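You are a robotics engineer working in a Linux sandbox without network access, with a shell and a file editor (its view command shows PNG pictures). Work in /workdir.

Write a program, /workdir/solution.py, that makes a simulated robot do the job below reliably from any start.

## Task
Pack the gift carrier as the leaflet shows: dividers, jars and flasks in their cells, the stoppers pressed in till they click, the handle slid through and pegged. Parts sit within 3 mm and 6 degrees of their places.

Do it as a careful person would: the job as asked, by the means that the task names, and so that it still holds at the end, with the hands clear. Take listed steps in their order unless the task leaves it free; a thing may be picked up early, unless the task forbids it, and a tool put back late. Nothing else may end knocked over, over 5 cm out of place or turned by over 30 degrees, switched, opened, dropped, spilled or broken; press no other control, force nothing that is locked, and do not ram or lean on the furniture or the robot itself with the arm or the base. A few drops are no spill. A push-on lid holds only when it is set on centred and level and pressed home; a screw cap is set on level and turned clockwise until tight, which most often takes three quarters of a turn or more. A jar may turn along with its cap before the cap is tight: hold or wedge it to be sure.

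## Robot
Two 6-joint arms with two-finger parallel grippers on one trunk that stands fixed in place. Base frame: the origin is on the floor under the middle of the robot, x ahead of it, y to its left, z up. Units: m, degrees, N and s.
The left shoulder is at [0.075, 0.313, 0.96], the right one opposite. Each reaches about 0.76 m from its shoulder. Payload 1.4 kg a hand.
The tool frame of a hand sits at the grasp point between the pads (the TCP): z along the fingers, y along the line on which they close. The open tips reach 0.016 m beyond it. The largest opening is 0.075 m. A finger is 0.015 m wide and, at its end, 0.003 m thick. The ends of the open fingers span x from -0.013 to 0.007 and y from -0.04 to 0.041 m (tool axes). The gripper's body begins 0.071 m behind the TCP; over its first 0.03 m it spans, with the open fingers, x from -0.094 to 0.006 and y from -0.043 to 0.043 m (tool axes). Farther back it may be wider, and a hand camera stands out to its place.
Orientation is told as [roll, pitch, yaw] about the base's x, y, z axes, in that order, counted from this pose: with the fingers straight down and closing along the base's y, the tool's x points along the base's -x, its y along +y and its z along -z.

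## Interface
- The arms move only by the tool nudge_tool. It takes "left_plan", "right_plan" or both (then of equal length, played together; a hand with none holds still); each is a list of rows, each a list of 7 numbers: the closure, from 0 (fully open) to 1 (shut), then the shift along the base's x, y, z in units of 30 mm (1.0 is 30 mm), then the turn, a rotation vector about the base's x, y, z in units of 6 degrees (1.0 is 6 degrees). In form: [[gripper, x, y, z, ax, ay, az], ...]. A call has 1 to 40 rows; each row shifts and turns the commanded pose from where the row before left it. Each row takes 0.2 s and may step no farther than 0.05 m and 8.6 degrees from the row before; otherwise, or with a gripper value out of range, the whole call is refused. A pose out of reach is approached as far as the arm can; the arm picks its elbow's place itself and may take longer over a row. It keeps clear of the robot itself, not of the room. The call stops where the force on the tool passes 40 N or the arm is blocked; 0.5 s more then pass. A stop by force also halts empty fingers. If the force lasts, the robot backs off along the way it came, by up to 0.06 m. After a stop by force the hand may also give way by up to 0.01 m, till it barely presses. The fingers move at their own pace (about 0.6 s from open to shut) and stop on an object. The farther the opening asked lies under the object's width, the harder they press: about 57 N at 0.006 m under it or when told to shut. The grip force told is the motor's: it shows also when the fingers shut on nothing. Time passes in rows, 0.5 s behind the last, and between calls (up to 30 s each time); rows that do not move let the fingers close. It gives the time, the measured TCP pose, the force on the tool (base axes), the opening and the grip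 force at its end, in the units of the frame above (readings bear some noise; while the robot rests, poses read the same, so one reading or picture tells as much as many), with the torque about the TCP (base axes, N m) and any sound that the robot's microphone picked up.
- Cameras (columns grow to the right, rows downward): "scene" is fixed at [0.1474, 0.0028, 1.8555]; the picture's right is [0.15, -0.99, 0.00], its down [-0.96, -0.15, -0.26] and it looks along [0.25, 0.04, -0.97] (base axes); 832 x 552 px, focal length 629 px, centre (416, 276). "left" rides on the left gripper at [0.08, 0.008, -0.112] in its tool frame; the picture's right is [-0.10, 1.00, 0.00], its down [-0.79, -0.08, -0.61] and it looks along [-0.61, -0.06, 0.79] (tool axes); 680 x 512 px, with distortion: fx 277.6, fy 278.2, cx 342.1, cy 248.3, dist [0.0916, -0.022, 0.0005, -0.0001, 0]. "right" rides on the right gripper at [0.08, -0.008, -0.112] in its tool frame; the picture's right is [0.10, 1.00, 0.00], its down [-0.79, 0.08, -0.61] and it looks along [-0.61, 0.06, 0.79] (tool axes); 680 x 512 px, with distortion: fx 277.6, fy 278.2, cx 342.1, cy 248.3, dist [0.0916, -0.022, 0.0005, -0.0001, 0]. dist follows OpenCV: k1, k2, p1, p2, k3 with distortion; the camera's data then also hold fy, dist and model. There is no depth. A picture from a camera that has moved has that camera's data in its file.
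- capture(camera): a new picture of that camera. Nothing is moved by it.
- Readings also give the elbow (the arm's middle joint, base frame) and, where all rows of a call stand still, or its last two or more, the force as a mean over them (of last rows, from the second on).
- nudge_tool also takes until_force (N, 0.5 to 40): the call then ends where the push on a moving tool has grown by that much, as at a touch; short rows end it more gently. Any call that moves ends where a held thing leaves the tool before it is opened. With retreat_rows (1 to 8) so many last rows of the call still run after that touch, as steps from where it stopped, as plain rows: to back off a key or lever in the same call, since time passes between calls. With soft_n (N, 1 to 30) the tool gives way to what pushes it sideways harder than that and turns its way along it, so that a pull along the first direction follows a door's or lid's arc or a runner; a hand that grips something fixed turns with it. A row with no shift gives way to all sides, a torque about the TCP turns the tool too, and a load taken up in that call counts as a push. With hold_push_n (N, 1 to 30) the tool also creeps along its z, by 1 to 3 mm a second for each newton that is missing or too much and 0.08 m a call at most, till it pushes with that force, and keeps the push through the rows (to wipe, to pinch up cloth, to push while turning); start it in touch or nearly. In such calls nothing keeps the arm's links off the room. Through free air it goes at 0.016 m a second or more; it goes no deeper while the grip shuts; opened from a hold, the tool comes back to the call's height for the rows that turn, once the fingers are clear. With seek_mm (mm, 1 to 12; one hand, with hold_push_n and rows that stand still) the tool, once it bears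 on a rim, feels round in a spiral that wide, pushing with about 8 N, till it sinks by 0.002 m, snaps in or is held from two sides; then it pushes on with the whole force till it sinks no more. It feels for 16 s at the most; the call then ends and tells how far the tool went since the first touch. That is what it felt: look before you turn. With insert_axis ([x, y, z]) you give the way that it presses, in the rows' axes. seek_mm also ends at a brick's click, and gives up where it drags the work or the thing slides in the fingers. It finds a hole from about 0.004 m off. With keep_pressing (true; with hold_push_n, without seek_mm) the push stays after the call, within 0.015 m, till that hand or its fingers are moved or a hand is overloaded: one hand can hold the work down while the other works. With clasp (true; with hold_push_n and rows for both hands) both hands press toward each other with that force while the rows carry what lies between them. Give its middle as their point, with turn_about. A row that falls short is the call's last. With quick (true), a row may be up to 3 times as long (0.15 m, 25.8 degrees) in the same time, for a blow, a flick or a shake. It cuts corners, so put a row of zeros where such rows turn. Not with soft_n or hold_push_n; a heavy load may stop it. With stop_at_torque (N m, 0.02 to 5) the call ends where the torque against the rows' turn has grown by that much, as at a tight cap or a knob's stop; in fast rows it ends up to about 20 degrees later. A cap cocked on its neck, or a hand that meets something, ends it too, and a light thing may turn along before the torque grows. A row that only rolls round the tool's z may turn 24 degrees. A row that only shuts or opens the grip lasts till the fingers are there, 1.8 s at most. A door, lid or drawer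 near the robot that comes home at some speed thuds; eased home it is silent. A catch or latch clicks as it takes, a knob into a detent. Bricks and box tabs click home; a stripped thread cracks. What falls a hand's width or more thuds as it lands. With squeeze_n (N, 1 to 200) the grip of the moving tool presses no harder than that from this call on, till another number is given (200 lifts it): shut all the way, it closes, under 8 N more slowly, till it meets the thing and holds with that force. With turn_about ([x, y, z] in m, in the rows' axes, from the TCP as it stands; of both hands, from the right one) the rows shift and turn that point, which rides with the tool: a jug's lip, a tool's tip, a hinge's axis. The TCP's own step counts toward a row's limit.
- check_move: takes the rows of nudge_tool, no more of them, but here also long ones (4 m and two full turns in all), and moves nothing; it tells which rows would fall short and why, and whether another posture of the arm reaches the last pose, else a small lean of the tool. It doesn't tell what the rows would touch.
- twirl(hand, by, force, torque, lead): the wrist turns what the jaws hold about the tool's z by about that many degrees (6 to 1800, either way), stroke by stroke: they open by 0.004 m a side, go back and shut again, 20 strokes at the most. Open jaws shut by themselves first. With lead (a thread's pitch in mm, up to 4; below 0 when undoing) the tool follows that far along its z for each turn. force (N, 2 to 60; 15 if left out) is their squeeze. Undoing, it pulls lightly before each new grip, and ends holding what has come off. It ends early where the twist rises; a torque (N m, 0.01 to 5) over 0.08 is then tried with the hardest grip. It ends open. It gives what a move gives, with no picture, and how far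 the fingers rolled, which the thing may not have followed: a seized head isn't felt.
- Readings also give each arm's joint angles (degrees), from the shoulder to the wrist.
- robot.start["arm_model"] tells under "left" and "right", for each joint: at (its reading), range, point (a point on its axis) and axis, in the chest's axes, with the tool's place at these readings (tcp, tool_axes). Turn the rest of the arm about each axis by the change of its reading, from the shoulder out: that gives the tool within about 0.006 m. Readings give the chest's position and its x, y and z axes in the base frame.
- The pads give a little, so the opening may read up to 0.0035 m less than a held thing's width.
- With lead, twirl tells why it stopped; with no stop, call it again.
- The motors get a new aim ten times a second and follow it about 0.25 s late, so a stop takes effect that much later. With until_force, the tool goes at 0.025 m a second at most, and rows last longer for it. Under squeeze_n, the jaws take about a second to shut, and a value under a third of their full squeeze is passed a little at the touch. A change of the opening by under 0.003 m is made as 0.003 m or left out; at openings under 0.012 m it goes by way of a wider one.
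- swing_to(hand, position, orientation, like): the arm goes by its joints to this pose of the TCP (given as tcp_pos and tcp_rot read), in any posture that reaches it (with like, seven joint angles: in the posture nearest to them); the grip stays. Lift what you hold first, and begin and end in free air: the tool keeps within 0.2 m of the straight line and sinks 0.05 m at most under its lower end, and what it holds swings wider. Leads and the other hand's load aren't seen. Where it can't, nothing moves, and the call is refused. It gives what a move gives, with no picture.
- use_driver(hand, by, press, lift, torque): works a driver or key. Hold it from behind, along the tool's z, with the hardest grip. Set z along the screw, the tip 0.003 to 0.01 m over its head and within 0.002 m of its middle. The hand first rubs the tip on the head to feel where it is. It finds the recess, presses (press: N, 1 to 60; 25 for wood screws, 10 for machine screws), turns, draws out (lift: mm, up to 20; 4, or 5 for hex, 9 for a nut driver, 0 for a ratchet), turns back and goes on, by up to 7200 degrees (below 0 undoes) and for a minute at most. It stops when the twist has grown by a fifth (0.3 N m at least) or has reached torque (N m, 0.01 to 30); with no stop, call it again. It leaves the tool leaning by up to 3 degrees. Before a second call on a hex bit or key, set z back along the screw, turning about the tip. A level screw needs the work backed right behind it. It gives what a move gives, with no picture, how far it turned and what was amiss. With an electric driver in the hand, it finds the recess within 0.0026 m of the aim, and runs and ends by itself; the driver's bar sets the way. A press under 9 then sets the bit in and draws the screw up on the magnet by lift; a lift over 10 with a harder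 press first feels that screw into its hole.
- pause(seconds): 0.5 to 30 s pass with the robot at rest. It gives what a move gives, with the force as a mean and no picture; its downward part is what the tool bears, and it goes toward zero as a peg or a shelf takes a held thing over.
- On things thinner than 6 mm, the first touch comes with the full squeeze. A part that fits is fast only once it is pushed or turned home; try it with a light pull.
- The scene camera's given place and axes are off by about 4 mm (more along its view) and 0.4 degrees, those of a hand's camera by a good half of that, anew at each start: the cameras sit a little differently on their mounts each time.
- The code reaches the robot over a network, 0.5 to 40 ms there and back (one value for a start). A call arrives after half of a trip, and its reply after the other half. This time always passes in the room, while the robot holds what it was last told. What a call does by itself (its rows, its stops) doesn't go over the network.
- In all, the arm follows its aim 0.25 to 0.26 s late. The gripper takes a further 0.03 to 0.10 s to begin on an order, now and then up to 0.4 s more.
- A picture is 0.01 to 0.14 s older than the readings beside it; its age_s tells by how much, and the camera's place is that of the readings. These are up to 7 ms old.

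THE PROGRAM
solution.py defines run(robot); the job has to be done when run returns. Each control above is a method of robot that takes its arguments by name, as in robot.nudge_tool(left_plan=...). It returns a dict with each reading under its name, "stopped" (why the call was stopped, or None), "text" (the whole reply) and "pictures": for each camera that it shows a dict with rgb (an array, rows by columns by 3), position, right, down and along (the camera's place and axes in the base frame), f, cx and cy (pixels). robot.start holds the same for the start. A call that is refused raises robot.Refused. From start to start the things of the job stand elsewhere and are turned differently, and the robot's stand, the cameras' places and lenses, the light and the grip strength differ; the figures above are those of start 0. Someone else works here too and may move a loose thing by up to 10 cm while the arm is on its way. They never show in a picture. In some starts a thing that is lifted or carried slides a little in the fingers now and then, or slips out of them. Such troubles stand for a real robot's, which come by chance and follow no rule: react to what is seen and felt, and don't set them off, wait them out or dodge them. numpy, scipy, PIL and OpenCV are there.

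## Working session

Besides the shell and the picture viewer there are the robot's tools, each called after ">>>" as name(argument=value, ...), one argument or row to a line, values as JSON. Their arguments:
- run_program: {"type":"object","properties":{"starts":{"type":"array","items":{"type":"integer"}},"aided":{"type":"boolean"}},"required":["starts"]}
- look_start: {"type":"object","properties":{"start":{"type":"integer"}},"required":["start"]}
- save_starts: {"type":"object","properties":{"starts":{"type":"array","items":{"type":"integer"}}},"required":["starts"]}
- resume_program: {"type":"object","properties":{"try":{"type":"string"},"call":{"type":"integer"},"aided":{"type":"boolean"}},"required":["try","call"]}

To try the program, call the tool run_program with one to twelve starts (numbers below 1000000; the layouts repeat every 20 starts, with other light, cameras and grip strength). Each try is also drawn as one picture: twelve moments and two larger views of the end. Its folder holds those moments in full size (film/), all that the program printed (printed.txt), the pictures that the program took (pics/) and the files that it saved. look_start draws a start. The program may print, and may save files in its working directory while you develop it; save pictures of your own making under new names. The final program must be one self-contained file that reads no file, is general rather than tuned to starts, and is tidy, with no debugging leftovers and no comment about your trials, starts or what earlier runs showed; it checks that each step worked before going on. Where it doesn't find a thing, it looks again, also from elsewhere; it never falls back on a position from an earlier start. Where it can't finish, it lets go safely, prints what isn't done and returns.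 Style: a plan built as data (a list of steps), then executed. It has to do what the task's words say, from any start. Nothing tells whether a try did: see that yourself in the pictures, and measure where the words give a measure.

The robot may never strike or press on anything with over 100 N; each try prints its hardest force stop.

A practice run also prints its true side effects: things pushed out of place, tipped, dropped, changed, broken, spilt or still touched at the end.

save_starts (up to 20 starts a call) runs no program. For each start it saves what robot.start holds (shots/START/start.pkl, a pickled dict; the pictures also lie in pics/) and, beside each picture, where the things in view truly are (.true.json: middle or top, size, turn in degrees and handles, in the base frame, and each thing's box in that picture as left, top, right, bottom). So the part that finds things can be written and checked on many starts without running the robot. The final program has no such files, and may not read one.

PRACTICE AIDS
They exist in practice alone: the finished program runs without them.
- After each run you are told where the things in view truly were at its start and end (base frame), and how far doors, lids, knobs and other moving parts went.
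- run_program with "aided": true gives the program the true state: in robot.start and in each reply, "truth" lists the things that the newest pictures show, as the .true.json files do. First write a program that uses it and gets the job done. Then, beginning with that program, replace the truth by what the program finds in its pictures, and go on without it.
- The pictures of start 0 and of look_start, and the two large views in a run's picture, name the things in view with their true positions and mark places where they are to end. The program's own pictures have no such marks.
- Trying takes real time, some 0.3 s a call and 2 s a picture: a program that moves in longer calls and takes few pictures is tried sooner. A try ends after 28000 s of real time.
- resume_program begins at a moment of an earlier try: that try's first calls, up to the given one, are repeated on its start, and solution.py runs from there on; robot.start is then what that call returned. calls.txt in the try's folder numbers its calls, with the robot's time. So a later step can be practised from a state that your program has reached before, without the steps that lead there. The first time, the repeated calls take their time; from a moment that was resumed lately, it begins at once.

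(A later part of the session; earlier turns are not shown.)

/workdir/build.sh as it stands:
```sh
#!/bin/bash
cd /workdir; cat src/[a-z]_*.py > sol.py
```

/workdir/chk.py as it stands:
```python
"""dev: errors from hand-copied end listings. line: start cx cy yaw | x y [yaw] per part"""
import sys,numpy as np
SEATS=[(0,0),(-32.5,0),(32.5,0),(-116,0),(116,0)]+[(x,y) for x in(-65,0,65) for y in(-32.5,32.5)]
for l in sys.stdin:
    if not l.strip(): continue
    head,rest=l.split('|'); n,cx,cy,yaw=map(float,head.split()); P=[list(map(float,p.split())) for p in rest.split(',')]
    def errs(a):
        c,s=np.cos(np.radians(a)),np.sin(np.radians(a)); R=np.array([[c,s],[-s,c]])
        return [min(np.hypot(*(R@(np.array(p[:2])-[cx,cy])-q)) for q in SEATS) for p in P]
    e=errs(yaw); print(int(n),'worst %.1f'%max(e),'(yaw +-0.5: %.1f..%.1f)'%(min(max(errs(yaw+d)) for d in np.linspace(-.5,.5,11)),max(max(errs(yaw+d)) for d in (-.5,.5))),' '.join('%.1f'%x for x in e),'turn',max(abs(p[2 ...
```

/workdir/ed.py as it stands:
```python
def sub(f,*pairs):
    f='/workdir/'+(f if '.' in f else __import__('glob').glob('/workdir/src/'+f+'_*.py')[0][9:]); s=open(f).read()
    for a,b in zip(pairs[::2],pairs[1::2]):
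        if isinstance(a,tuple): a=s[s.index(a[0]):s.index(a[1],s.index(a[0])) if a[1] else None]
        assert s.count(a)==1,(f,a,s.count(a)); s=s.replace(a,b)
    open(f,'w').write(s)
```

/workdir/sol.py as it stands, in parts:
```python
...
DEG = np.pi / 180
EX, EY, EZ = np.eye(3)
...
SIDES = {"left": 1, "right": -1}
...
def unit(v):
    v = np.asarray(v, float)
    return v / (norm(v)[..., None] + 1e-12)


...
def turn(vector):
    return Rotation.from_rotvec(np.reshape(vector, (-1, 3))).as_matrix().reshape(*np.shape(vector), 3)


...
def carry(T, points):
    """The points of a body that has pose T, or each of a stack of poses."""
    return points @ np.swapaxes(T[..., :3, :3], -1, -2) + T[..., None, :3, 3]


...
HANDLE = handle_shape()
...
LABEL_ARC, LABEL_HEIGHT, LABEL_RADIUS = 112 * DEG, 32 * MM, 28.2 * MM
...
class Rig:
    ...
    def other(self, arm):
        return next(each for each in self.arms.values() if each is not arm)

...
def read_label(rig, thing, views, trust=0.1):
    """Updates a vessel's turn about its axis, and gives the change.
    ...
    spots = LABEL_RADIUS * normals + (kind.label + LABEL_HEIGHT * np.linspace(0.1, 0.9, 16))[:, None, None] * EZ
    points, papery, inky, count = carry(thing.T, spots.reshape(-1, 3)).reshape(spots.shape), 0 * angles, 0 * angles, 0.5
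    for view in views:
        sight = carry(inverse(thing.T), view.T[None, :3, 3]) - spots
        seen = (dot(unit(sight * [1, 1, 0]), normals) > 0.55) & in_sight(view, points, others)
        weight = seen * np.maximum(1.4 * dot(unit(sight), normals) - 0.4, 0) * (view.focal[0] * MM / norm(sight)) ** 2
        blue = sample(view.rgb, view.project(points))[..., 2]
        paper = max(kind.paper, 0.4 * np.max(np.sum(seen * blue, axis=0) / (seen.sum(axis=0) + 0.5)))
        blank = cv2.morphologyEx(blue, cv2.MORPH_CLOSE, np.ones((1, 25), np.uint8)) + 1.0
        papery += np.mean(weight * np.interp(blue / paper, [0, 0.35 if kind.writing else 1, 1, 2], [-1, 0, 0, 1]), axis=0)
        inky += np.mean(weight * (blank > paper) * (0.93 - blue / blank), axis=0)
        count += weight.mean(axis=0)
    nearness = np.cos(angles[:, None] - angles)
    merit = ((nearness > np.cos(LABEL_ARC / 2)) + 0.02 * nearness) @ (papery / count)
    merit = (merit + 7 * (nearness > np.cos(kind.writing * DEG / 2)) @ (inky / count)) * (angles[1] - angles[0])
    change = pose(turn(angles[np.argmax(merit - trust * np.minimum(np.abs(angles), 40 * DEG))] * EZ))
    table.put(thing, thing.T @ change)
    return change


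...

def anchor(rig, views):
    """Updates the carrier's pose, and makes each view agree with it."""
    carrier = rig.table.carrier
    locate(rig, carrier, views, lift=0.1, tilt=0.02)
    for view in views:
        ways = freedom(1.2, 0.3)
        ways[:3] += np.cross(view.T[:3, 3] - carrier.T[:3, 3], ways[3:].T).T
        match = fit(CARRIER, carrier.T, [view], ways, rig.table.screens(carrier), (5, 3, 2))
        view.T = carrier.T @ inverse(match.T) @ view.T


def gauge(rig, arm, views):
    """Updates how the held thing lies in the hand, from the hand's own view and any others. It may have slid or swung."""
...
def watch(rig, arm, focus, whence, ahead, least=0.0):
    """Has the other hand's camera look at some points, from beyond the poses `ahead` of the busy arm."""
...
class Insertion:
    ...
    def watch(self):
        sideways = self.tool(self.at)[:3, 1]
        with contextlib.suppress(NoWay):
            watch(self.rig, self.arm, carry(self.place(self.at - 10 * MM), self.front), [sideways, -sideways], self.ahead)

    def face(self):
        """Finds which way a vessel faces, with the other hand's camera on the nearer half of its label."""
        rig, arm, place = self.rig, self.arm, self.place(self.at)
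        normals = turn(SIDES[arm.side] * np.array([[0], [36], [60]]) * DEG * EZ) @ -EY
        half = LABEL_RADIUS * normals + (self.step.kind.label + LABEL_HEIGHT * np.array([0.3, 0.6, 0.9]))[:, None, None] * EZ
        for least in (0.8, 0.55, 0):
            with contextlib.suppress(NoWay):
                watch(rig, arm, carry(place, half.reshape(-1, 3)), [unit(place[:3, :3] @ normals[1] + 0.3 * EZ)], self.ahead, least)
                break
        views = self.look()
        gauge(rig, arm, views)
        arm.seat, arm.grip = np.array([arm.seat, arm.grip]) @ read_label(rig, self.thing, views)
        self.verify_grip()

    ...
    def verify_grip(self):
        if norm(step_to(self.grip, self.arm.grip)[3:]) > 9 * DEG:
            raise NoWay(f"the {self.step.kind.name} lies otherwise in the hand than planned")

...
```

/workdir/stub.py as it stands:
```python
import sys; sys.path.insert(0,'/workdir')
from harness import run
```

```bash
cd /workdir && python - <<'EOF'
from ed import sub
sub('l','cv2.morphologyEx(blue, cv2.MORPH_CLOSE, np.ones((1, 25), np.uint8)) + 1.0','cv2.morphologyEx(np.pad(blue, 9, "edge"), cv2.MORPH_CLOSE, np.ones((9, 25), np.uint8))[9:-9, 9:-9] + 1.0',
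'(0.93 - blue','(0.9 - blue','merit + 7 *','merit + 9 *')
sub('m',('    def face(self):','        anchor(rig, views)\n'),'''    def watch_label(self, side, least):
        """Brings the other hand's camera before the left (1) or the right (-1) half of a vessel's label."""
        place, normals = self.place(self.at), turn(side * np.array([[0], [-36], [-60]]) * DEG * EZ) @ -EY
        half = LABEL_RADIUS * normals + (self.step.kind.label + LABEL_HEIGHT * np.array([0.3, 0.6, 0.9]))[:, None, None] * EZ
        watch(self.rig, self.arm, carry(place, half.reshape(-1, 3)), [unit(place[:3, :3] @ normals[1] + 0.3 * EZ)], self.ahead, least)

    def face(self):
        """Finds which way a vessel faces from the half of its label that is nearer to the free hand.

        A flask's label cannot be seen in its cell, so the farther half is looked at too, where the camera gets there.
        """
        rig, arm, free, earlier = self.rig, self.arm, self.rig.other(self.arm).side, []
        if self.step.kind.writing:
            with contextlib.suppress(NoWay):
                self.watch_label(-SIDES[free], 0.72)
                earlier.append(rig.look(free))
        for least in (0.8, 0.55, 0):
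            with contextlib.suppress(NoWay):
                self.watch_label(SIDES[free], least)
                break
        views = self.look(earlier=earlier)
        gauge(rig, arm, views)
        arm.seat, arm.grip = np.array([arm.seat, arm.grip]) @ read_label(rig, self.thing, views)
        self.verify_grip()

    def look(self, shift=0.7, earlier=()):
        """Views from both hands and any `earlier` ones, in which the carrier and the host are measured. A bar is also seen from above."""
        rig, arm = self.rig, self.arm
        views = [rig.look(name) for name in [arm.side, rig.other(arm).side] + ["scene"] * (self.thing.shape is HANDLE)] + list(earlier)
''')
EOF
grep -n "^SIDES" src/*.py; ./build.sh; awk 'length>140' sol.py; cp stub.py solution.py; echo '{"troubles":9,"until":6,"skip":[0,1,2,6,7,8]}' > cfg.json; sed -n 135,175p harness.py
```

```text
src/a_base.py:22:SIDES = {"left": 1, "right": -1}
    for t in rig.table.things+rig.table.lost:
        t.shunned=getattr(t,'shunned',0); t.drift=getattr(t,'drift',np.zeros(3)); rig.table.bad_spots=getattr(rig.table,'bad_spots',[])
        if not hasattr(t,'settled'): t.settled=True
        if not hasattr(t,'shape'): t.shape=STOPPERED_FLASK if any(u.host is t and u.clicked for u in rig.table.things) else t.kind.shape
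        if t.handicap.shape[1]!=len(t.kind.grips): t.handicap=np.zeros((2,len(t.kind.grips)))
def run(robot):
    global OUT
    OUT=open('dev.txt','w'); cfg=json.load(open('/workdir/cfg.json')); r=S['r']=Rec(robot); hook(); t0=time.time()
    if robot.start['time']>1:
        rig,_,r.n=pickle.load(open(find_ck(robot.start),'rb')); upgrade(rig); rig.robot=r; rig.reply=dict(rig.reply,**{k:v for k,v in robot.start.items() if k!='pictures'})
    else: rig=Rig(r)
    rec=sol.recover; notes=[]
    for k in cfg.get('skip',[]): rig.tried[PACKING[k]]=99
    def recover(rig,e):
        where='<'.join(f.name for f in traceback.extract_tb(e.__traceback__)[::-1] if 'harness' not in f.filename and f.name not in('perform','attempt','expect'))
        say('TROUBLE',type(e).__name__,e,where); notes.append('%s@%d %s %s'%(S['tag'],r.n,str(e)[:70].replace('stopped in ',''),where))
        rb,rp=rig.robot,rig.reply; rig.robot=None; rig.reply={a:b for a,b in rp.items() if a!='pictures'}; pickle.dump((rig,0,r.n),open('tr%d.pkl'%r.n,'wb')); rig.robot=rb; rig.reply=rp
        with contextlib.redirect_stdout(OUT): rec(rig,e)
    sol.recover=recover
    try:
        if cfg.get('script'):
            exec(open(cfg['script']).read(),dict(globals(),rig=rig,cfg=cfg)); save(rig); say('done script')
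            if not cfg.get('then'): return
        while (step:=next_step(rig)) and idx(step)<cfg.get('until',99) and len(notes)<cfg.get('troubles',6):
            k=idx(step); S['tag']=str(k); say('STEP',k,step.name[:22]); n0=r.n
            if isinstance(step,Pack) and step.part(rig.table): notes.append('%s@%d refit %s'%(k,r.n,report(rig,step)))
            attempt(rig,step); S['tag']='%s_%d'%(k,n0); flush(); save(rig)
            say('done' if step.done(rig) else 'NOT done',k,'t %.0f real %.0f'%(rig.reply['time'],time.time()-t0),report(rig,step))
            if k==11.5: [say('   review',idx(s),report(rig,s)) for s in PACKING if s.kind.filled]
        if not step: withdraw(rig); notes.append(verdict(rig))
    except Exception as e:
        say(traceback.format_exc()); save(rig); print('CRASH',S['tag'],repr(e))
    finally:
        flush(); pickle.dump(LOG,open('log.pkl','wb')); print('\n'.join(notes)); print('undone',[k for k,s in enumerate(PACKING) if not s.done(rig)],'calls',r.n,'real %.0f'%(time.time()-t0))
```

>>> run_program(
  starts=[222,215],
  aided=true,
)

```text
start 222: the program ran to its end; ended at 802 s after 497 calls; force stops 0; side effects: none; picture: runs/071_start222/film.png
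truly, at the start (base frame, m): gift carrier middle [0.406, 0.036, 0.846], turned -66.0 degrees; long card divider middle [0.554, -0.296, 0.798], turned -96.0 degrees; carrier handle middle [0.405, -0.279, 0.787], turned -96.0 degrees; small ajvar jar middle [0.411, 0.211, 0.818], turned 5.0 degrees; brandy flask middle [0.551, 0.53, 0.787], turned -178.0 degrees; small plum butter jar middle [0.418, 0.408, 0.818], turned -90.0 degrees; brandy flask middle [0.516, 0.356, 0.827], turned 144.0 degrees; small apricot jar middle [0.406, 0.321, 0.818], turned 0.0 degrees; brandy flask middle [0.507, 0.209, 0.827], turned 99.0 degrees; short card divider middle [0.505, -0.29, 0.798], turned -96.0 degrees; handle peg middle [0.319, -0.388, 0.777], turned 177.0 degrees; short card divider middle [0.457, -0.285, 0.798], turned -96.0 degrees; handle peg middle [0.475, -0.379, 0.777], turned 53.0 degrees; flask stopper middle [0.36, 0.421, 0.784], turned 15.0 degrees; flask stopper middle [0.284, 0.369, 0.772], turned 70.0 degrees; flask stopper middle [0.482, 0.425, 0.783], turned -141.0 degrees
truly, at the end (base frame, m): gift carrier middle [0.371, 0.013, 0.846], turned -90.0 degrees; long card divider middle [0.554, -0.296, 0.798], turned -96.0 degrees; carrier handle middle [0.405, -0.279, 0.787], turned -96.0 degrees; small ajvar jar middle [0.411, 0.211, 0.818], turned 5.0 degrees; brandy flask middle [0.404, 0.013, 0.823], turned -88.0 degrees; small plum butter jar middle [0.418, 0.408, 0.818], turned -90.0 degrees; brandy flask middle [0.404, -0.052, 0.823], turned -90.0 degrees; small apricot jar middle [0.406, 0.321, 0.818], turned 0.0 degrees; brandy flask middle [0.406, 0.078, 0.823], turned -90.0 degrees; short card divider middle [0.505, -0.29, 0.798], turned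 -96.0 degrees; handle peg middle [0.319, -0.388, 0.777], turned 177.0 degrees; short card divider middle [0.457, -0.285, 0.798], turned -96.0 degrees; handle peg middle [0.475, -0.379, 0.777], turned 53.0 degrees; flask stopper middle [0.36, 0.421, 0.784], turned 15.0 degrees; flask stopper middle [0.284, 0.369, 0.772], turned 70.0 degrees; flask stopper middle [0.482, 0.425, 0.783], turned -141.0 degrees
3@76 the left hand is held up creep<pick<take<fetch
3@217 refit mine 0.7 1.6 0.1 | true -0.1 0.5 -0.0 tilt 0 yaw 0 mine 0
4@292 the flask lies otherwise in the hand than planned verify_grip<face
4@353 the flask lies otherwise in the hand than planned verify_grip<face
4@409 refit mine 7.5 3.8 -0.1 | true 6.9 3.5 -0.0 tilt 0 yaw 2 mine -0
undone [0, 1, 2, 6, 7, 8, 9, 10, 11, 12, 13, 14] calls 497 real 748

start 215: the program ran to its end; ended at 457 s after 301 calls; force stops 0; side effects: none; picture: runs/071_start215/film.png
truly, at the start (base frame, m): gift carrier middle [0.475, 0.054, 0.846], turned -89.0 degrees; long card divider middle [0.553, -0.244, 0.798], turned -84.0 degrees; carrier handle middle [0.404, -0.26, 0.787], turned -84.0 degrees; small ajvar jar middle [0.418, 0.232, 0.818], turned -90.0 degrees; brandy flask middle [0.509, 0.537, 0.787], turned 180.0 degrees; small plum butter jar middle [0.37, 0.529, 0.788], turned 2.0 degrees; brandy flask middle [0.518, 0.32, 0.827], turned -90.0 degrees; small apricot jar middle [0.418, 0.32, 0.818], turned -90.0 degrees; brandy flask middle [0.518, 0.232, 0.827], turned -90.0 degrees; short card divider middle [0.503, -0.249, 0.798], turned -84.0 degrees; handle peg middle [0.348, -0.375, 0.777], turned -132.0 degrees; short card divider middle [0.455, -0.254, 0.798], turned -84.0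 degrees; handle peg middle [0.367, -0.234, 0.777], turned -3.0 degrees; flask stopper middle [0.307, 0.465, 0.774], turned -8.0 degrees; flask stopper middle [0.288, 0.389, 0.774], turned -146.0 degrees; flask stopper middle [0.29, 0.281, 0.774], turned -171.0 degrees
truly, at the end (base frame, m): gift carrier middle [0.376, 0.024, 0.846], turned -91.0 degrees; long card divider middle [0.553, -0.244, 0.798], turned -84.0 degrees; carrier handle middle [0.404, -0.26, 0.787], turned -84.0 degrees; small ajvar jar middle [0.418, 0.232, 0.818], turned -90.0 degrees; brandy flask middle [0.41, 0.087, 0.823], turned -92.0 degrees; small plum butter jar middle [0.37, 0.529, 0.788], turned 2.0 degrees; brandy flask middle [0.406, 0.023, 0.823], turned -90.0 degrees; small apricot jar middle [0.418, 0.32, 0.818], turned -90.0 degrees; brandy flask middle [0.406, -0.041, 0.823], turned -90.0 degrees; short card divider middle [0.503, -0.249, 0.798], turned -84.0 degrees; handle peg middle [0.348, -0.375, 0.777], turned -132.0 degrees; short card divider middle [0.455, -0.254, 0.798], turned -84.0 degrees; handle peg middle [0.367, -0.234, 0.777], turned -3.0 degrees; flask stopper middle [0.307, 0.465, 0.774], turned -8.0 degrees; flask stopper middle [0.288, 0.389, 0.774], turned -146.0 degrees; preserves board middle [0.433, 0.32, 0.771], turned -90.0 degrees
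5@259 the flask lies otherwise in the hand than planned verify_grip<face
undone [0, 1, 2, 6, 7, 8, 9, 10, 11, 12, 13, 14] calls 301 real 424
```

```bash
cd /workdir; for r in runs/071_*; do echo $r; grep -E "label flask +[lr]{2,3} z 8|STEP|done|TROUBLE" $r/dev.txt | cut -c1-150; done
```

```text
runs/071_start215
   0 STEP -2 finding the parts
  50 done -2 t 99 real 94 
  50 STEP -1 drawing the carrier ne
  67 done -1 t 149 real 120 
  67 STEP 3 the flask at 65 mm fro
  85    label flask lr z 835 d -0.5 yawerr -0.5
 132 done 3 t 222 real 190 mine -0.7 -1.4 0.1 | true -0.6 -1.4 -0.0 tilt 0 yaw 1 mine 0
 132 STEP 4 the flask at 0 mm from
 150    label flask lr z 842 d 0.5 yawerr -1.0
 188 done 4 t 285 real 254 mine 0.2 -1.0 -0.1 | true 0.4 -2.5 -0.0 tilt 0 yaw 1 mine 0
 188 STEP 5 the flask at -65 mm fr
 259    label flask lr z 843 d -18.5 yawerr 0.7
 259 TROUBLE NoWay the flask lies otherwise in the hand than planned verify_grip<face
 263 NOT done 5 t 416 real 378 
 263 STEP 5 the flask at -65 mm fr
 267    label flask lr z 844 d 0.5 yawerr 0.9
 301 done 5 t 457 real 424 mine 0.4 1.0 -0.7 | true 1.3 0.4 -0.0 tilt 0 yaw -1 mine -0
runs/071_start222
   0 STEP -2 finding the parts
  51 done -2 t 101 real 94 
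  51 STEP -1 drawing the carrier ne
  68 done -1 t 150 real 122 
  68 STEP 3 the flask at 65 mm fro
  76 TROUBLE Blocked the left hand is held up creep<pick<take<fetch
  79 NOT done 3 t 167 real 134 
  79 STEP -2 finding the parts
 126 done -2 t 257 real 203 
 126 STEP -1 drawing the carrier ne
 143 done -1 t 287 real 226 
 143 STEP 3 the flask at 65 mm fro
 190    label flask lrr z 841 d -4.0 yawerr 0.6
 217 NOT done 3 t 390 real 323 mine 0.7 1.6 0.1 | true -0.1 0.5 -0.0 tilt 0 yaw 0 mine 0
 217 STEP 3 the flask at 65 mm fro
 246 done 3 t 430 real 354 mine -0.9 -0.5 -0.4 | true -0.1 0.5 -0.0 tilt 0 yaw 0 mine 0
 246 STEP 4 the flask at 0 mm from
 292    label flask lr z 839 d 178.5 yawerr 31.7
 292 TROUBLE NoWay the flask lies otherwise in the hand than planned verify_grip<face
 296 NOT done 4 t 514 real 437 
 296 STEP 4 the flask at 0 mm from
 353    label flask lr z 847 d -36.0 yawerr 1.1
 353 TROUBLE NoWay the flask lies otherwise in the hand than planned verify_grip<face
 357 NOT done 4 t 614 real 539 
 357 STEP -2 finding the parts
 378 done -2 t 655 real 596 
 378 STEP 4 the flask at 0 mm from
 382    label flask lr z 845 d -0.5 yawerr 1.1
 409 NOT done 4 t 695 real 645 mine 7.5 3.8 -0.1 | true 6.9 3.5 -0.0 tilt 0 yaw 2 mine -0
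 409 STEP 4 the flask at 0 mm from
 444 done 4 t 735 real 684 mine -0.2 0.1 0.0 | true -0.1 0.5 -0.0 tilt 0 yaw 2 mine 0
 444 STEP 5 the flask at -65 mm fr
 463    label flask lr z 843 d 0.0 yawerr -0.1
 497 done 5 t 802 real 748 mine -0.8 1.0 -0.3 | true -0.1 2.5 -0.0 tilt 0 yaw 0 mine 0
```

```bash
cd /workdir && cp src_fallback7/m_skill.py src/m_skill.py && ./build.sh && cp sol.py solution.py && cp sol.py fallback8.py && python -c "import solution" && diff fallback7.py solution.py; awk 'length>140' solution.py | wc -l; ps aux --sort=-%cpu | head -4 | cut -c1-150
```

```text
1892c1892
<         blank = cv2.morphologyEx(blue, cv2.MORPH_CLOSE, np.ones((1, 25), np.uint8)) + 1.0
---
>         blank = cv2.morphologyEx(np.pad(blue, 9, "edge"), cv2.MORPH_CLOSE, np.ones((9, 25), np.uint8))[9:-9, 9:-9] + 1.0
1894c1894
<         inky += np.mean(weight * (blank > paper) * (0.93 - blue / blank), axis=0)
---
>         inky += np.mean(weight * (blank > paper) * (0.9 - blue / blank), axis=0)
1898c1898
<     merit = (merit + 7 * (nearness > np.cos(kind.writing * DEG / 2)) @ (inky / count)) * (angles[1] - angles[0])
---
>     merit = (merit + 9 * (nearness > np.cos(kind.writing * DEG / 2)) @ (inky / count)) * (angles[1] - angles[0])
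0
USER       PID %CPU %MEM    VSZ   RSS TTY      STAT START   TIME COMMAND
root         1  0.5  0.3  69192 15788 ?        S<Ll Dec27   8:04 /process_api --firecracker-init --addr 0.0.0.0:2024 --max-ws-buffer-size 32768 --bloc
root     18605  0.3  0.0      0     0 ?        I    14:30   0:31 [kdamond.0]
```

>>> run_program(
  starts=[221,223,224,225,227],
)

```text
start 221: the program ran to its end; ended at 1353 s after 1026 calls; force stops 0; side effects: none; picture: runs/072_start221/film.png
truly, at the start (base frame, m): gift carrier middle [0.493, 0.04, 0.846], turned -101.0 degrees; long card divider middle [0.601, -0.252, 0.798], turned -85.0 degrees; carrier handle middle [0.452, -0.265, 0.787], turned -85.0 degrees; small ajvar jar middle [0.468, 0.232, 0.818], turned -90.0 degrees; brandy flask middle [0.568, 0.408, 0.827], turned -90.0 degrees; small plum butter jar middle [0.473, 0.453, 0.818], turned -126.0 degrees; brandy flask middle [0.568, 0.32, 0.827], turned -90.0 degrees; small apricot jar middle [0.468, 0.32, 0.818], turned -90.0 degrees; brandy flask middle [0.568, 0.232, 0.827], turned -90.0 degrees; short card divider middle [0.552, -0.256, 0.798], turned -85.0 degrees; handle peg middle [0.389, -0.235, 0.792], turned -85.0 degrees; short card divider middle [0.504, -0.26, 0.798], turned -85.0 degrees; handle peg middle [0.425, -0.321, 0.777], turned 19.0 degrees; flask stopper middle [0.351, 0.448, 0.783], turned 162.0 degrees; flask stopper middle [0.407, 0.274, 0.784], turned -5.0 degrees; flask stopper middle [0.358, 0.128, 0.773], turned -71.0 degrees
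truly, at the end (base frame, m): gift carrier middle [0.423, -0.002, 0.846], turned -86.0 degrees; long card divider middle [0.422, -0.002, 0.794], turned -86.0 degrees; carrier handle middle [0.422, -0.001, 0.909], turned -86.0 degrees; small ajvar jar middle [0.386, 0.06, 0.814], turned -87.0 degrees; brandy flask middle [0.46, -0.064, 0.823], turned -86.0 degrees; small plum butter jar middle [0.392, -0.005, 0.814], turned -87.0 degrees; brandy flask middle [0.451, 0.064, 0.823], turned -86.0 degrees; small apricot jar middle [0.396, -0.068, 0.814], turned -86.0 degrees; brandy flask middle [0.457, 0.0, 0.823], turned -83.0 degrees; short card divider middle [0.425, -0.034, 0.794], turned -176.0 degrees; handle peg middle [0.414, 0.116, 0.914], turned 13.0 degrees; short card divider middle [0.42, 0.031, 0.794], turned -176.0 degrees; handle peg middle [0.43, -0.116, 0.914], turned 164.0 degrees; flask stopper middle [0.46, -0.064, 0.883], turned 64.0 degrees; flask stopper middle [0.457, 0.0, 0.883], turned -40.0 degrees; flask stopper middle [0.451, 0.064, 0.883], turned -59.0 degrees
The carrier is packed.

start 223: the program ran to its end; ended at 1468 s after 1044 calls; force stops 0; side effects: none; picture: runs/072_start223/film.png
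truly, at the start (base frame, m): gift carrier middle [0.345, 0.007, 0.846], turned -72.0 degrees; long card divider middle [0.494, -0.303, 0.798], turned -95.0 degrees; carrier handle middle [0.323, -0.315, 0.787], turned 85.0 degrees; small ajvar jar middle [0.398, 0.225, 0.818], turned -179.0 degrees; brandy flask middle [0.531, 0.479, 0.822], turned 93.0 degrees; small plum butter jar middle [0.368, 0.408, 0.818], turned -90.0 degrees; brandy flask middle [0.443, 0.375, 0.827], turned -16.0 degrees; small apricot jar middle [0.368, 0.32, 0.818], turned -90.0 degrees; brandy flask middle [0.468, 0.232, 0.827], turned -90.0 degrees; short card divider middle [0.444, -0.299, 0.798], turned -95.0 degrees; handle peg middle [0.45, -0.408, 0.777], turned -111.0 degrees; short card divider middle [0.396, -0.294, 0.798], turned -95.0 degrees; handle peg middle [0.391, -0.392, 0.777], turned -51.0 degrees; flask stopper middle [0.307, 0.406, 0.784], turned 166.0 degrees; flask stopper middle [0.25, 0.327, 0.783], turned -143.0 degrees; flask stopper middle [0.239, 0.206, 0.773], turned 99.0 degrees
truly, at the end (base frame, m): gift carrier middle [0.354, -0.003, 0.846], turned -88.0 degrees; long card divider middle [0.355, -0.003, 0.794], turned -88.0 degrees; carrier handle middle [0.354, -0.003, 0.909], turned 93.0 degrees; small ajvar jar middle [0.319, 0.059, 0.814], turned -88.0 degrees; brandy flask middle [0.384, 0.062, 0.823], turned -88.0 degrees; small plum butter jar middle [0.321, -0.006, 0.814], turned -88.0 degrees; brandy flask middle [0.389, -0.066, 0.823], turned -87.0 degrees; small apricot jar middle [0.324, -0.068, 0.814], turned -88.0 degrees; brandy flask middle [0.385, -0.001, 0.823], turned -88.0 degrees; short card divider middle [0.356, -0.036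, 0.794], turned -178.0 degrees; handle peg middle [0.359, -0.119, 0.914], turned 172.0 degrees; short card divider middle [0.353, 0.029, 0.794], turned -178.0 degrees; handle peg middle [0.349, 0.113, 0.914], turned -149.0 degrees; flask stopper middle [0.384, 0.062, 0.883], turned -100.0 degrees; flask stopper middle [0.385, -0.001, 0.883], turned -137.0 degrees; flask stopper middle [0.389, -0.066, 0.883], turned 96.0 degrees
Trying again: the flask is not where it was
The carrier is packed.

start 224: the program ran to its end; ended at 1115 s after 826 calls; force stops 0; side effects: none; picture: runs/072_start224/film.png
truly, at the start (base frame, m): gift carrier middle [0.443, 0.048, 0.846], turned -118.0 degrees; long card divider middle [0.551, -0.27, 0.798], turned -91.0 degrees; carrier handle middle [0.401, -0.267, 0.787], turned -91.0 degrees; small ajvar jar middle [0.436, 0.238, 0.818], turned 12.0 degrees; brandy flask middle [0.51, 0.419, 0.827], turned -89.0 degrees; small plum butter jar middle [0.416, 0.446, 0.818], turned -58.0 degrees; brandy flask middle [0.512, 0.331, 0.827], turned -89.0 degrees; small apricot jar middle [0.412, 0.329, 0.818], turned -89.0 degrees; brandy flask middle [0.515, 0.243, 0.827], turned -89.0 degrees; short card divider middle [0.501, -0.269, 0.798], turned -91.0 degrees; handle peg middle [0.369, -0.313, 0.777], turned 179.0 degrees; short card divider middle [0.453, -0.268, 0.798], turned -91.0 degrees; handle peg middle [0.374, -0.454, 0.767], turned -89.0 degrees; flask stopper middle [0.294, 0.422, 0.783], turned -157.0 degrees; flask stopper middle [0.302, 0.376, 0.784], turned 0.0 degrees; flask stopper middle [0.297, 0.24, 0.783], turned -113.0 degrees
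truly, at the end (base frame, m): gift carrier middle [0.377, 0.02, 0.846], turned -92.0 degrees; long card divider middle [0.377, 0.02, 0.794], turned -92.0 degrees; carrier handle middle [0.377, 0.02, 0.909], turned -92.0 degrees; small ajvar jar middle [0.345, 0.085, 0.814], turned -93.0 degrees; brandy flask middle [0.407, -0.047, 0.823], turned -92.0 degrees; small plum butter jar middle [0.345, 0.021, 0.814], turned -92.0 degrees; brandy flask middle [0.411, 0.019, 0.823], turned -92.0 degrees; small apricot jar middle [0.341, -0.045, 0.814], turned -92.0 degrees; brandy flask middle [0.412, 0.084, 0.823], turned -91.0 degrees; short card divider middle [0.375, -0.013, 0.794], turned 178.0 degrees; handle peg middle [0.381, 0.136, 0.914], turned 58.0 degrees; short card divider middle [0.378, 0.052, 0.794], turned 178.0 degrees; handle peg middle [0.372, -0.095, 0.914], turned -173.0 degrees; flask stopper middle [0.407, -0.047, 0.883], turned 135.0 degrees; flask stopper middle [0.412, 0.084, 0.883], turned -58.0 degrees; flask stopper middle [0.411, 0.019, 0.883], turned -132.0 degrees
The carrier is packed.

start 225: the program ran to its end; ended at 1284 s after 938 calls; force stops 0; side effects: none; picture: runs/072_start225/film.png
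truly, at the start (base frame, m): gift carrier middle [0.491, -0.052, 0.846], turned -102.0 degrees; long card divider middle [0.604, -0.368, 0.798], turned -96.0 degrees; carrier handle middle [0.453, -0.414, 0.786], turned 88.0 degrees; small ajvar jar middle [0.468, 0.132, 0.818], turned -90.0 degrees; brandy flask middle [0.552, 0.324, 0.827], turned 42.0 degrees; small plum butter jar middle [0.468, 0.308, 0.818], turned -90.0 degrees; brandy flask middle [0.568, 0.22, 0.827], turned -90.0 degrees; small apricot jar middle [0.468, 0.22, 0.818], turned -90.0 degrees; brandy flask middle [0.568, 0.132, 0.827], turned -90.0 degrees; short card divider middle [0.554, -0.362, 0.798], turned -96.0 degrees; handle peg middle [0.392, -0.462, 0.777], turned 30.0 degrees; short card divider middle [0.507, -0.357, 0.798], turned -96.0 degrees; handle peg middle [0.537, -0.448, 0.777], turned -8.0 degrees; flask stopper middle [0.36, 0.283, 0.784], turned -137.0 degrees; flask stopper middle [0.354, 0.195, 0.783], turned 89.0 degrees; flask stopper middle [0.364, 0.089, 0.783], turned 174.0 degrees
truly, at the end (base frame, m): gift carrier middle [0.41, -0.059, 0.846], turned -91.0 degrees; long card divider middle [0.41, -0.059, 0.794], turned 89.0 degrees; carrier handle middle [0.41, -0.059, 0.909], turned 89.0 degrees; small ajvar jar middle [0.379, 0.005, 0.814], turned -92.0 degrees; brandy flask middle [0.442, -0.126, 0.823], turned -90.0 degrees; small plum butter jar middle [0.377, -0.059, 0.814], turned -91.0 degrees; brandy flask middle [0.444, -0.06, 0.823], turned -91.0 degrees; small apricot jar middle [0.377, -0.124, 0.814], turned -92.0 degrees; brandy flask middle [0.443, 0.006, 0.823], turned -91.0 degrees; short card divider middle [0.409, -0.091, 0.794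], turned -1.0 degrees; handle peg middle [0.412, 0.057, 0.914], turned 139.0 degrees; short card divider middle [0.41, -0.027, 0.794], turned -1.0 degrees; handle peg middle [0.407, -0.175, 0.914], turned 153.0 degrees; flask stopper middle [0.444, -0.06, 0.883], turned -180.0 degrees; flask stopper middle [0.442, -0.126, 0.883], turned 34.0 degrees; flask stopper middle [0.443, 0.006, 0.883], turned 109.0 degrees
Trying again: lifting the ajvar jar: stopped in row 6 (left hand): the held thing left the tool; the commanded pose is now the measured one
The carrier is packed.

start 227: the program ran to its end; ended at 1616 s after 1156 calls; force stops 0; side effects: none; picture: runs/072_start227/film.png
truly, at the start (base frame, m): gift carrier middle [0.505, -0.066, 0.846], turned -110.0 degrees; long card divider middle [0.594, -0.352, 0.798], turned -86.0 degrees; carrier handle middle [0.445, -0.362, 0.787], turned -86.0 degrees; small ajvar jar middle [0.468, 0.132, 0.818], turned -90.0 degrees; brandy flask middle [0.593, 0.344, 0.827], turned -165.0 degrees; small plum butter jar middle [0.467, 0.427, 0.788], turned -1.0 degrees; brandy flask middle [0.571, 0.242, 0.827], turned -87.0 degrees; small apricot jar middle [0.485, 0.214, 0.818], turned -79.0 degrees; brandy flask middle [0.568, 0.132, 0.827], turned -90.0 degrees; short card divider middle [0.544, -0.355, 0.798], turned -86.0 degrees; handle peg middle [0.41, -0.429, 0.777], turned 13.0 degrees; short card divider middle [0.496, -0.358, 0.798], turned -86.0 degrees; handle peg middle [0.383, -0.487, 0.777], turned -27.0 degrees; flask stopper middle [0.383, 0.308, 0.784], turned -90.0 degrees; flask stopper middle [0.338, 0.223, 0.774], turned -154.0 degrees; flask stopper middle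 [0.338, 0.359, 0.773], turned 31.0 degrees
truly, at the end (base frame, m): gift carrier middle [0.412, -0.051, 0.846], turned -91.0 degrees; long card divider middle [0.412, -0.051, 0.794], turned 89.0 degrees; carrier handle middle [0.412, -0.05, 0.909], turned -91.0 degrees; small ajvar jar middle [0.38, 0.014, 0.814], turned -91.0 degrees; brandy flask middle [0.446, 0.014, 0.823], turned -91.0 degrees; small plum butter jar middle [0.379, -0.051, 0.814], turned -91.0 degrees; brandy flask middle [0.445, -0.052, 0.823], turned -91.0 degrees; small apricot jar middle [0.379, -0.114, 0.814], turned -92.0 degrees; brandy flask middle [0.444, -0.118, 0.823], turned -91.0 degrees; short card divider middle [0.412, -0.083, 0.794], turned -1.0 degrees; handle peg middle [0.41, -0.166, 0.914], turned 136.0 degrees; short card divider middle [0.413, -0.019, 0.794], turned -1.0 degrees; handle peg middle [0.415, 0.065, 0.914], turned 170.0 degrees; flask stopper middle [0.446, 0.014, 0.883], turned 174.0 degrees; flask stopper middle [0.445, -0.052, 0.883], turned 175.0 degrees; flask stopper middle [0.444, -0.118, 0.883], turned -73.0 degrees
Trying again: lifting the flask: stopped in row 6 (left hand): the held thing left the tool; the commanded pose is now the measured one
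Trying again: the plum butter jar lies otherwise in the hand than planned
Trying again: the peg is not where it was
The carrier is packed.
```

```bash
cd /workdir; python chk.py <<EOF
221 423 -2 -86|422 -2,422 -1,386 60 -87,460 -64 -86,392 -5 -87,451 64 -86,396 -68 -86,457 0 -83,425 -34,414 116,420 31,430 -116
223 354 -3 -88|355 -3,354 -3,319 59 -88,384 62 -88,321 -6 -88,389 -66 -87,324 -68 -88,385 -1 -88,356 -36,359 -119,353 29,349 113
224 377 20 -92|377 20,377 20,345 85 -93,407 -47 -92,345 21 -92,411 19 -92,341 -45 -92,412 84 -91,375 -13,381 136,378 52,372 -95
225 410 -59 -91|410 -59,410 -59,379 5 -92,442 -126 -90,377 -59 -91,444 -60 -91,377 -124 -92,443 6 -91,409 -91,412 57,410 -27,407 -175
227 412 -51 -91|412 -51,412 -50,380 14 -91,446 14 -91,379 -51 -91,445 -52 -91,379 -114 -92,444 -118 -91,412 -83,410 -166,413 -19,415 65
EOF
```

```text
221 worst 2.5 (yaw +-0.5: 2.4..2.9) 1.0 1.4 0.6 0.6 1.6 1.1 1.4 1.6 0.5 2.5 0.9 2.0 turn 3.0
223 worst 1.9 (yaw +-0.5: 1.7..2.3) 1.0 0.0 1.8 1.1 1.9 0.9 1.1 1.7 1.0 1.0 0.5 1.0 turn 1.0
224 worst 2.1 (yaw +-0.5: 1.8..2.7) 0.0 0.0 2.1 0.9 0.5 1.5 1.7 0.3 1.0 0.1 0.5 1.3 turn 1.0
225 worst 1.6 (yaw +-0.5: 1.6..2.0) 0.0 0.0 1.6 1.6 0.8 1.6 0.9 0.9 0.7 0.0 0.8 1.0 turn 1.0
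227 worst 1.6 (yaw +-0.5: 1.6..2.0) 0.0 1.0 0.8 0.7 0.8 0.7 1.6 1.6 0.8 1.0 0.7 1.0 turn 1.0
```

>>> run_program(
  starts=[228,231,232,242,254],
)

```text
start 228: the program ran to its end; ended at 1350 s after 962 calls; force stops 0; side effects: none; picture: runs/073_start228/film.png
truly, at the start (base frame, m): gift carrier middle [0.465, 0.037, 0.846], turned -116.0 degrees; long card divider middle [0.603, -0.276, 0.798], turned -95.0 degrees; carrier handle middle [0.453, -0.263, 0.787], turned -95.0 degrees; small ajvar jar middle [0.474, 0.244, 0.818], turned 162.0 degrees; brandy flask middle [0.552, 0.408, 0.827], turned 159.0 degrees; small plum butter jar middle [0.468, 0.408, 0.818], turned -90.0 degrees; brandy flask middle [0.568, 0.32, 0.827], turned -90.0 degrees; small apricot jar middle [0.468, 0.32, 0.818], turned -90.0 degrees; brandy flask middle [0.568, 0.232, 0.827], turned -90.0 degrees; short card divider middle [0.553, -0.272, 0.798], turned -95.0 degrees; handle peg middle [0.377, -0.348, 0.777], turned -15.0 degrees; short card divider middle [0.505, -0.267, 0.798], turned -95.0 degrees; handle peg middle [0.551, -0.367, 0.777], turned -146.0 degrees; flask stopper middle [0.34, 0.26, 0.773], turned 114.0 degrees; flask stopper middle [0.381, 0.463, 0.773], turned 140.0 degrees; flask stopper middle [0.349, 0.362, 0.783], turned -114.0 degrees
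truly, at the end (base frame, m): gift carrier middle [0.416, 0.056, 0.846], turned -89.0 degrees; long card divider middle [0.416, 0.056, 0.794], turned -89.0 degrees; carrier handle middle [0.416, 0.056, 0.909], turned -89.0 degrees; small ajvar jar middle [0.381, 0.118, 0.814], turned -88.0 degrees; brandy flask middle [0.45, -0.01, 0.823], turned -89.0 degrees; small plum butter jar middle [0.386, 0.055, 0.814], turned -89.0 degrees; brandy flask middle [0.446, 0.121, 0.823], turned -88.0 degrees; small apricot jar middle [0.385, -0.008, 0.814], turned -88.0 degrees; brandy flask middle [0.45, 0.056, 0.823], turned -89.0 degrees; short card divider middle [0.417, 0.024, 0.794], turned -179.0 degrees; handle peg middle [0.414, 0.172, 0.914], turned 169.0 degrees; short card divider middle [0.415, 0.089, 0.794], turned -179.0 degrees; handle peg middle [0.419, -0.06, 0.914], turned 168.0 degrees; flask stopper middle [0.45, -0.01, 0.883], turned 25.0 degrees; flask stopper middle [0.446, 0.121, 0.883], turned 82.0 degrees; flask stopper middle [0.45, 0.056, 0.883], turned -166.0 degrees
Trying again: the carrier is not where it was
The carrier is packed.

start 231: the program ran to its end; ended at 1374 s after 998 calls; force stops 0; side effects: none; picture: runs/073_start231/film.png
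truly, at the start (base frame, m): gift carrier middle [0.432, -0.081, 0.846], turned -100.0 degrees; long card divider middle [0.558, -0.368, 0.798], turned -92.0 degrees; carrier handle middle [0.408, -0.363, 0.787], turned -92.0 degrees; small ajvar jar middle [0.414, 0.127, 0.818], turned -93.0 degrees; brandy flask middle [0.523, 0.297, 0.827], turned -93.0 degrees; small plum butter jar middle [0.44, 0.344, 0.818], turned -27.0 degrees; brandy flask middle [0.511, 0.193, 0.827], turned 62.0 degrees; small apricot jar middle [0.419, 0.214, 0.818], turned -93.0 degrees; brandy flask middle [0.499, 0.091, 0.827], turned 52.0 degrees; short card divider middle [0.508, -0.367, 0.798], turned -92.0 degrees; handle peg middle [0.331, -0.452, 0.777], turned -55.0 degrees; short card divider middle [0.46, -0.365, 0.798], turned -92.0 degrees; handle peg middle [0.369, -0.49, 0.777], turned -15.0 degrees; flask stopper middle [0.306, 0.314, 0.783], turned -101.0 degrees; flask stopper middle [0.334, 0.219, 0.784], turned -93.0 degrees; flask stopper middle [0.329, 0.131, 0.784], turned -93.0 degrees
truly, at the end (base frame, m): gift carrier middle [0.379, -0.054, 0.846], turned -88.0 degrees; carrier handle middle [0.378, -0.053, 0.909], turned -89.0 degrees; small ajvar jar middle [0.346, 0.01, 0.814], turned -88.0 degrees; brandy flask middle [0.409, 0.011, 0.823], turned -89.0 degrees; small plum butter jar middle [0.347, -0.054, 0.814], turned -88.0 degrees; brandy flask middle [0.411, -0.053, 0.823], turned -88.0 degrees; small apricot jar middle [0.348, -0.118, 0.814], turned -89.0 degrees; brandy flask middle [0.413, -0.119, 0.823], turned -89.0 degrees; short card divider middle [0.379, -0.086, 0.794], turned 2.0 degrees; short card divider middle [0.378, -0.022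, 0.794], turned 2.0 degrees; handle peg middle [0.381, -0.169, 0.914], turned 174.0 degrees; flask stopper middle [0.413, -0.119, 0.883], turned -141.0 degrees; flask stopper middle [0.411, -0.053, 0.883], turned -76.0 degrees; divider board middle [0.448, -0.365, 0.778], turned -92.0 degrees; preserves board middle [0.434, 0.214, 0.771], turned -93.0 degrees
Trying again: the carrier is not where it was
The carrier is packed.

start 232: the program ran to its end; ended at 1342 s after 936 calls; force stops 1, the hardest at 40 N; side effects: none; picture: runs/073_start232/film.png
truly, at the start (base frame, m): gift carrier middle [0.432, 0.008, 0.846], turned -101.0 degrees; long card divider middle [0.543, -0.265, 0.798], turned -90.0 degrees; carrier handle middle [0.393, -0.265, 0.787], turned -90.0 degrees; small ajvar jar middle [0.401, 0.248, 0.818], turned -88.0 degrees; brandy flask middle [0.509, 0.43, 0.827], turned 147.0 degrees; small plum butter jar middle [0.409, 0.441, 0.818], turned -108.0 degrees; brandy flask middle [0.514, 0.328, 0.827], turned -86.0 degrees; small apricot jar middle [0.414, 0.322, 0.818], turned -86.0 degrees; brandy flask middle [0.501, 0.206, 0.827], turned -61.0 degrees; short card divider middle [0.493, -0.265, 0.798], turned -90.0 degrees; handle peg middle [0.35, -0.397, 0.777], turned -11.0 degrees; short card divider middle [0.445, -0.265, 0.798], turned -90.0 degrees; handle peg middle [0.309, -0.382, 0.777], turned -58.0 degrees; flask stopper middle [0.294, 0.121, 0.773], turned -115.0 degrees; flask stopper middle [0.329, 0.317, 0.784], turned -86.0 degrees; flask stopper middle [0.334, 0.229, 0.784], turned -86.0 degrees
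truly, at the end (base frame, m): gift carrier middle [0.405, 0.009, 0.846], turned -91.0 degrees; long card divider middle [0.405, 0.009, 0.794], turned -91.0 degrees; carrier handle middle [0.404, 0.009, 0.909], turned -91.0 degrees; small ajvar jar middle [0.374, 0.074, 0.814], turned -91.0 degrees; brandy flask middle [0.438, 0.009, 0.823], turned -90.0 degrees; small plum butter jar middle [0.373, 0.011, 0.814], turned -93.0 degrees; brandy flask middle [0.438, 0.072, 0.823], turned -92.0 degrees; small apricot jar middle [0.371, -0.054, 0.814], turned -91.0 degrees; brandy flask middle [0.436, -0.058, 0.823], turned -91.0 degrees; short card divider middle [0.404, -0.023, 0.794], turned 179.0 degrees; handle peg middle [0.407, 0.125, 0.914], turned 149.0 degrees; short card divider middle [0.405, 0.041, 0.794], turned 179.0 degrees; handle peg middle [0.402, -0.106, 0.914], turned -177.0 degrees; flask stopper middle [0.438, 0.072, 0.883], turned -126.0 degrees; flask stopper middle [0.436, -0.058, 0.883], turned 126.0 degrees; flask stopper middle [0.438, 0.009, 0.883], turned -43.0 degrees
Trying again: the flask lies otherwise in the hand than planned
Trying again: the stopper is not where it was
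The carrier is packed.

start 242: the program ran to its end; ended at 1584 s after 1126 calls; force stops 0; side effects: none; picture: runs/073_start242/film.png
truly, at the start (base frame, m): gift carrier middle [0.406, 0.036, 0.846], turned -66.0 degrees; long card divider middle [0.554, -0.296, 0.798], turned -96.0 degrees; carrier handle middle [0.405, -0.279, 0.787], turned -96.0 degrees; small ajvar jar middle [0.411, 0.211, 0.818], turned 5.0 degrees; brandy flask middle [0.551, 0.53, 0.787], turned -178.0 degrees; small plum butter jar middle [0.418, 0.408, 0.818], turned -90.0 degrees; brandy flask middle [0.516, 0.356, 0.827], turned 144.0 degrees; small apricot jar middle [0.406, 0.321, 0.818], turned 0.0 degrees; brandy flask middle [0.507, 0.209, 0.827], turned 99.0 degrees; short card divider middle [0.505, -0.29, 0.798], turned -96.0 degrees; handle peg middle [0.319, -0.388, 0.777], turned 177.0 degrees; short card divider middle [0.457, -0.285, 0.798], turned -96.0 degrees; handle peg middle [0.475, -0.379, 0.777], turned 53.0 degrees; flask stopper middle [0.36, 0.421, 0.784], turned 15.0 degrees; flask stopper middle [0.284, 0.369, 0.772], turned 70.0 degrees; flask stopper middle [0.482, 0.425, 0.783], turned -141.0 degrees
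truly, at the end (base frame, m): gift carrier middle [0.371, 0.003, 0.846], turned -88.0 degrees; long card divider middle [0.371, 0.003, 0.794], turned -88.0 degrees; carrier handle middle [0.371, 0.004, 0.909], turned -89.0 degrees; small ajvar jar middle [0.336, 0.066, 0.814], turned -89.0 degrees; brandy flask middle [0.402, 0.069, 0.823], turned -87.0 degrees; small plum butter jar middle [0.339, 0.003, 0.814], turned -89.0 degrees; brandy flask middle [0.406, -0.061, 0.823], turned -87.0 degrees; small apricot jar middle [0.342, -0.062, 0.814], turned -89.0 degrees; brandy flask middle [0.403, 0.004, 0.823], turned -89.0 degrees; short card divider middle [0.372, -0.029, 0.794], turned -178.0 degrees; handle peg middle [0.368, 0.12, 0.914], turned -165.0 degrees; short card divider middle [0.37, 0.036, 0.794], turned -178.0 degrees; handle peg middle [0.373, -0.112, 0.914], turned -178.0 degrees; flask stopper middle [0.406, -0.061, 0.883], turned -51.0 degrees; flask stopper middle [0.403, 0.004, 0.883], turned -175.0 degrees; flask stopper middle [0.402, 0.069, 0.883], turned 161.0 degrees
Trying again: the flask lies otherwise in the hand than planned
Trying again: the flask lies otherwise in the hand than planned
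Trying again: the flask lies otherwise in the hand than planned
The carrier is packed.

start 254: the program ran to its end; ended at 1496 s after 1066 calls; force stops 0; side effects: none; picture: runs/073_start254/film.png
truly, at the start (base frame, m): gift carrier middle [0.523, -0.01, 0.846], turned -90.0 degrees; long card divider middle [0.599, -0.288, 0.798], turned -91.0 degrees; carrier handle middle [0.458, -0.407, 0.783], turned -98.0 degrees; small ajvar jar middle [0.472, 0.183, 0.818], turned -91.0 degrees; brandy flask middle [0.564, 0.38, 0.827], turned -175.0 degrees; small plum butter jar middle [0.472, 0.388, 0.818], turned -113.0 degrees; brandy flask middle [0.554, 0.282, 0.827], turned -61.0 degrees; small apricot jar middle [0.475, 0.271, 0.818], turned -91.0 degrees; brandy flask middle [0.572, 0.181, 0.827], turned -91.0 degrees; short card divider middle [0.549, -0.287, 0.798], turned -91.0 degrees; handle peg middle [0.414, -0.265, 0.777], turned -179.0 degrees; short card divider middle [0.501, -0.285, 0.798], turned -91.0 degrees; handle peg middle [0.41, -0.391, 0.777], turned -127.0 degrees; flask stopper middle [0.376, 0.395, 0.784], turned -81.0 degrees; flask stopper middle [0.366, 0.313, 0.784], turned -67.0 degrees; flask stopper middle [0.363, 0.169, 0.784], turned 48.0 degrees
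truly, at the end (base frame, m): gift carrier middle [0.407, -0.005, 0.846], turned -90.0 degrees; long card divider middle [0.408, -0.004, 0.794], turned -90.0 degrees; carrier handle middle [0.407, -0.005, 0.909], turned 90.0 degrees; small ajvar jar middle [0.375, 0.061, 0.814], turned -90.0 degrees; brandy flask middle [0.441, -0.003, 0.823], turned -90.0 degrees; small plum butter jar middle [0.374, -0.005, 0.814], turned -89.0 degrees; brandy flask middle [0.438, -0.069, 0.823], turned -90.0 degrees; small apricot jar middle [0.375, -0.069, 0.814], turned -92.0 degrees; brandy flask middle [0.441, 0.061, 0.823], turned -90.0 degrees; short card divider middle [0.407, -0.037, 0.794], turned -180.0 degrees; handle peg middle [0.407, -0.12, 0.914], turned -9.0 degrees; short card divider middle [0.407, 0.028, 0.794], turned -180.0 degrees; handle peg middle [0.407, 0.112, 0.914], turned -24.0 degrees; flask stopper middle [0.441, 0.061, 0.883], turned 166.0 degrees; flask stopper middle [0.441, -0.003, 0.883], turned -122.0 degrees; flask stopper middle [0.438, -0.069, 0.883], turned -30.0 degrees
Trying again: the right arm was stopped on its way: stopped in row 14 (right hand): the held thing left the tool; the commanded pose is now the measured one
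The carrier is packed.
```

```bash
cd /workdir; python chk.py <<EOF
228 416 56 -89|416 56,416 56,381 118 -88,450 -10 -89,386 55 -89,446 121 -88,385 -8 -88,450 56 -89,417 24,414 172,415 89,419 -60
231 379 -54 -88|378 -53,346 10 -88,409 11 -89,347 -54 -88,411 -53 -88,348 -118 -89,413 -119 -89,379 -86,378 -22,381 -169
232 405 9 -91|405 9,404 9,374 74 -91,438 9 -90,373 11 -93,438 72 -92,371 -54 -91,436 -58 -91,404 -23,407 125,405 41,402 -106
242 371 3 -88|371 3,371 4,336 66 -89,402 69 -87,339 3 -89,406 -61 -87,342 -62 -89,403 4 -89,372 -29,368 120,370 36,373 -112
254 407 -5 -90|408 -4,407 -5,375 61 -90,441 -3 -90,374 -5 -89,438 -69 -90,375 -69 -92,441 61 -90,407 -37,407 -120,407 28,407 112
EOF
grep -v -E "s (nudge_tool|capture)$" runs/073_start232/calls.txt | head; ls runs/073_start231/pics | tail -8; tail -5 runs/073_start231/calls.txt
```

```text
228 worst 2.8 (yaw +-0.5: 2.5..3.3) 0.0 0.0 2.8 1.6 2.5 1.5 1.6 1.6 0.7 0.0 0.7 1.0 turn 1.0
231 worst 2.2 (yaw +-0.5: 1.8..3.2) 1.4 1.8 1.1 1.2 0.5 2.2 1.4 1.2 0.5 2.2 turn 1.0
232 worst 1.6 (yaw +-0.5: 1.6..2.2) 0.0 1.0 0.7 0.8 1.5 1.6 1.5 1.5 0.7 0.0 0.8 1.4 turn 2.0
242 worst 2.2 (yaw +-0.5: 1.8..3.2) 0.0 1.0 0.9 0.8 1.2 0.3 1.6 0.5 0.5 1.5 0.5 2.2 turn 1.0
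254 worst 2.5 (yaw +-0.5: 2.3..2.7) 1.4 0.0 1.1 2.5 0.5 1.8 1.1 1.8 0.5 1.0 0.5 1.0 turn 2.0
981_right.json
981_right.png
983_right.json
983_right.png
997_right.json
997_right.png
998_left.json
998_left.png
994 1365.9 s nudge_tool
995 1365.9 s capture
996 1365.9 s capture
997 1370.8 s nudge_tool
998 1374.3 s nudge_tool
```

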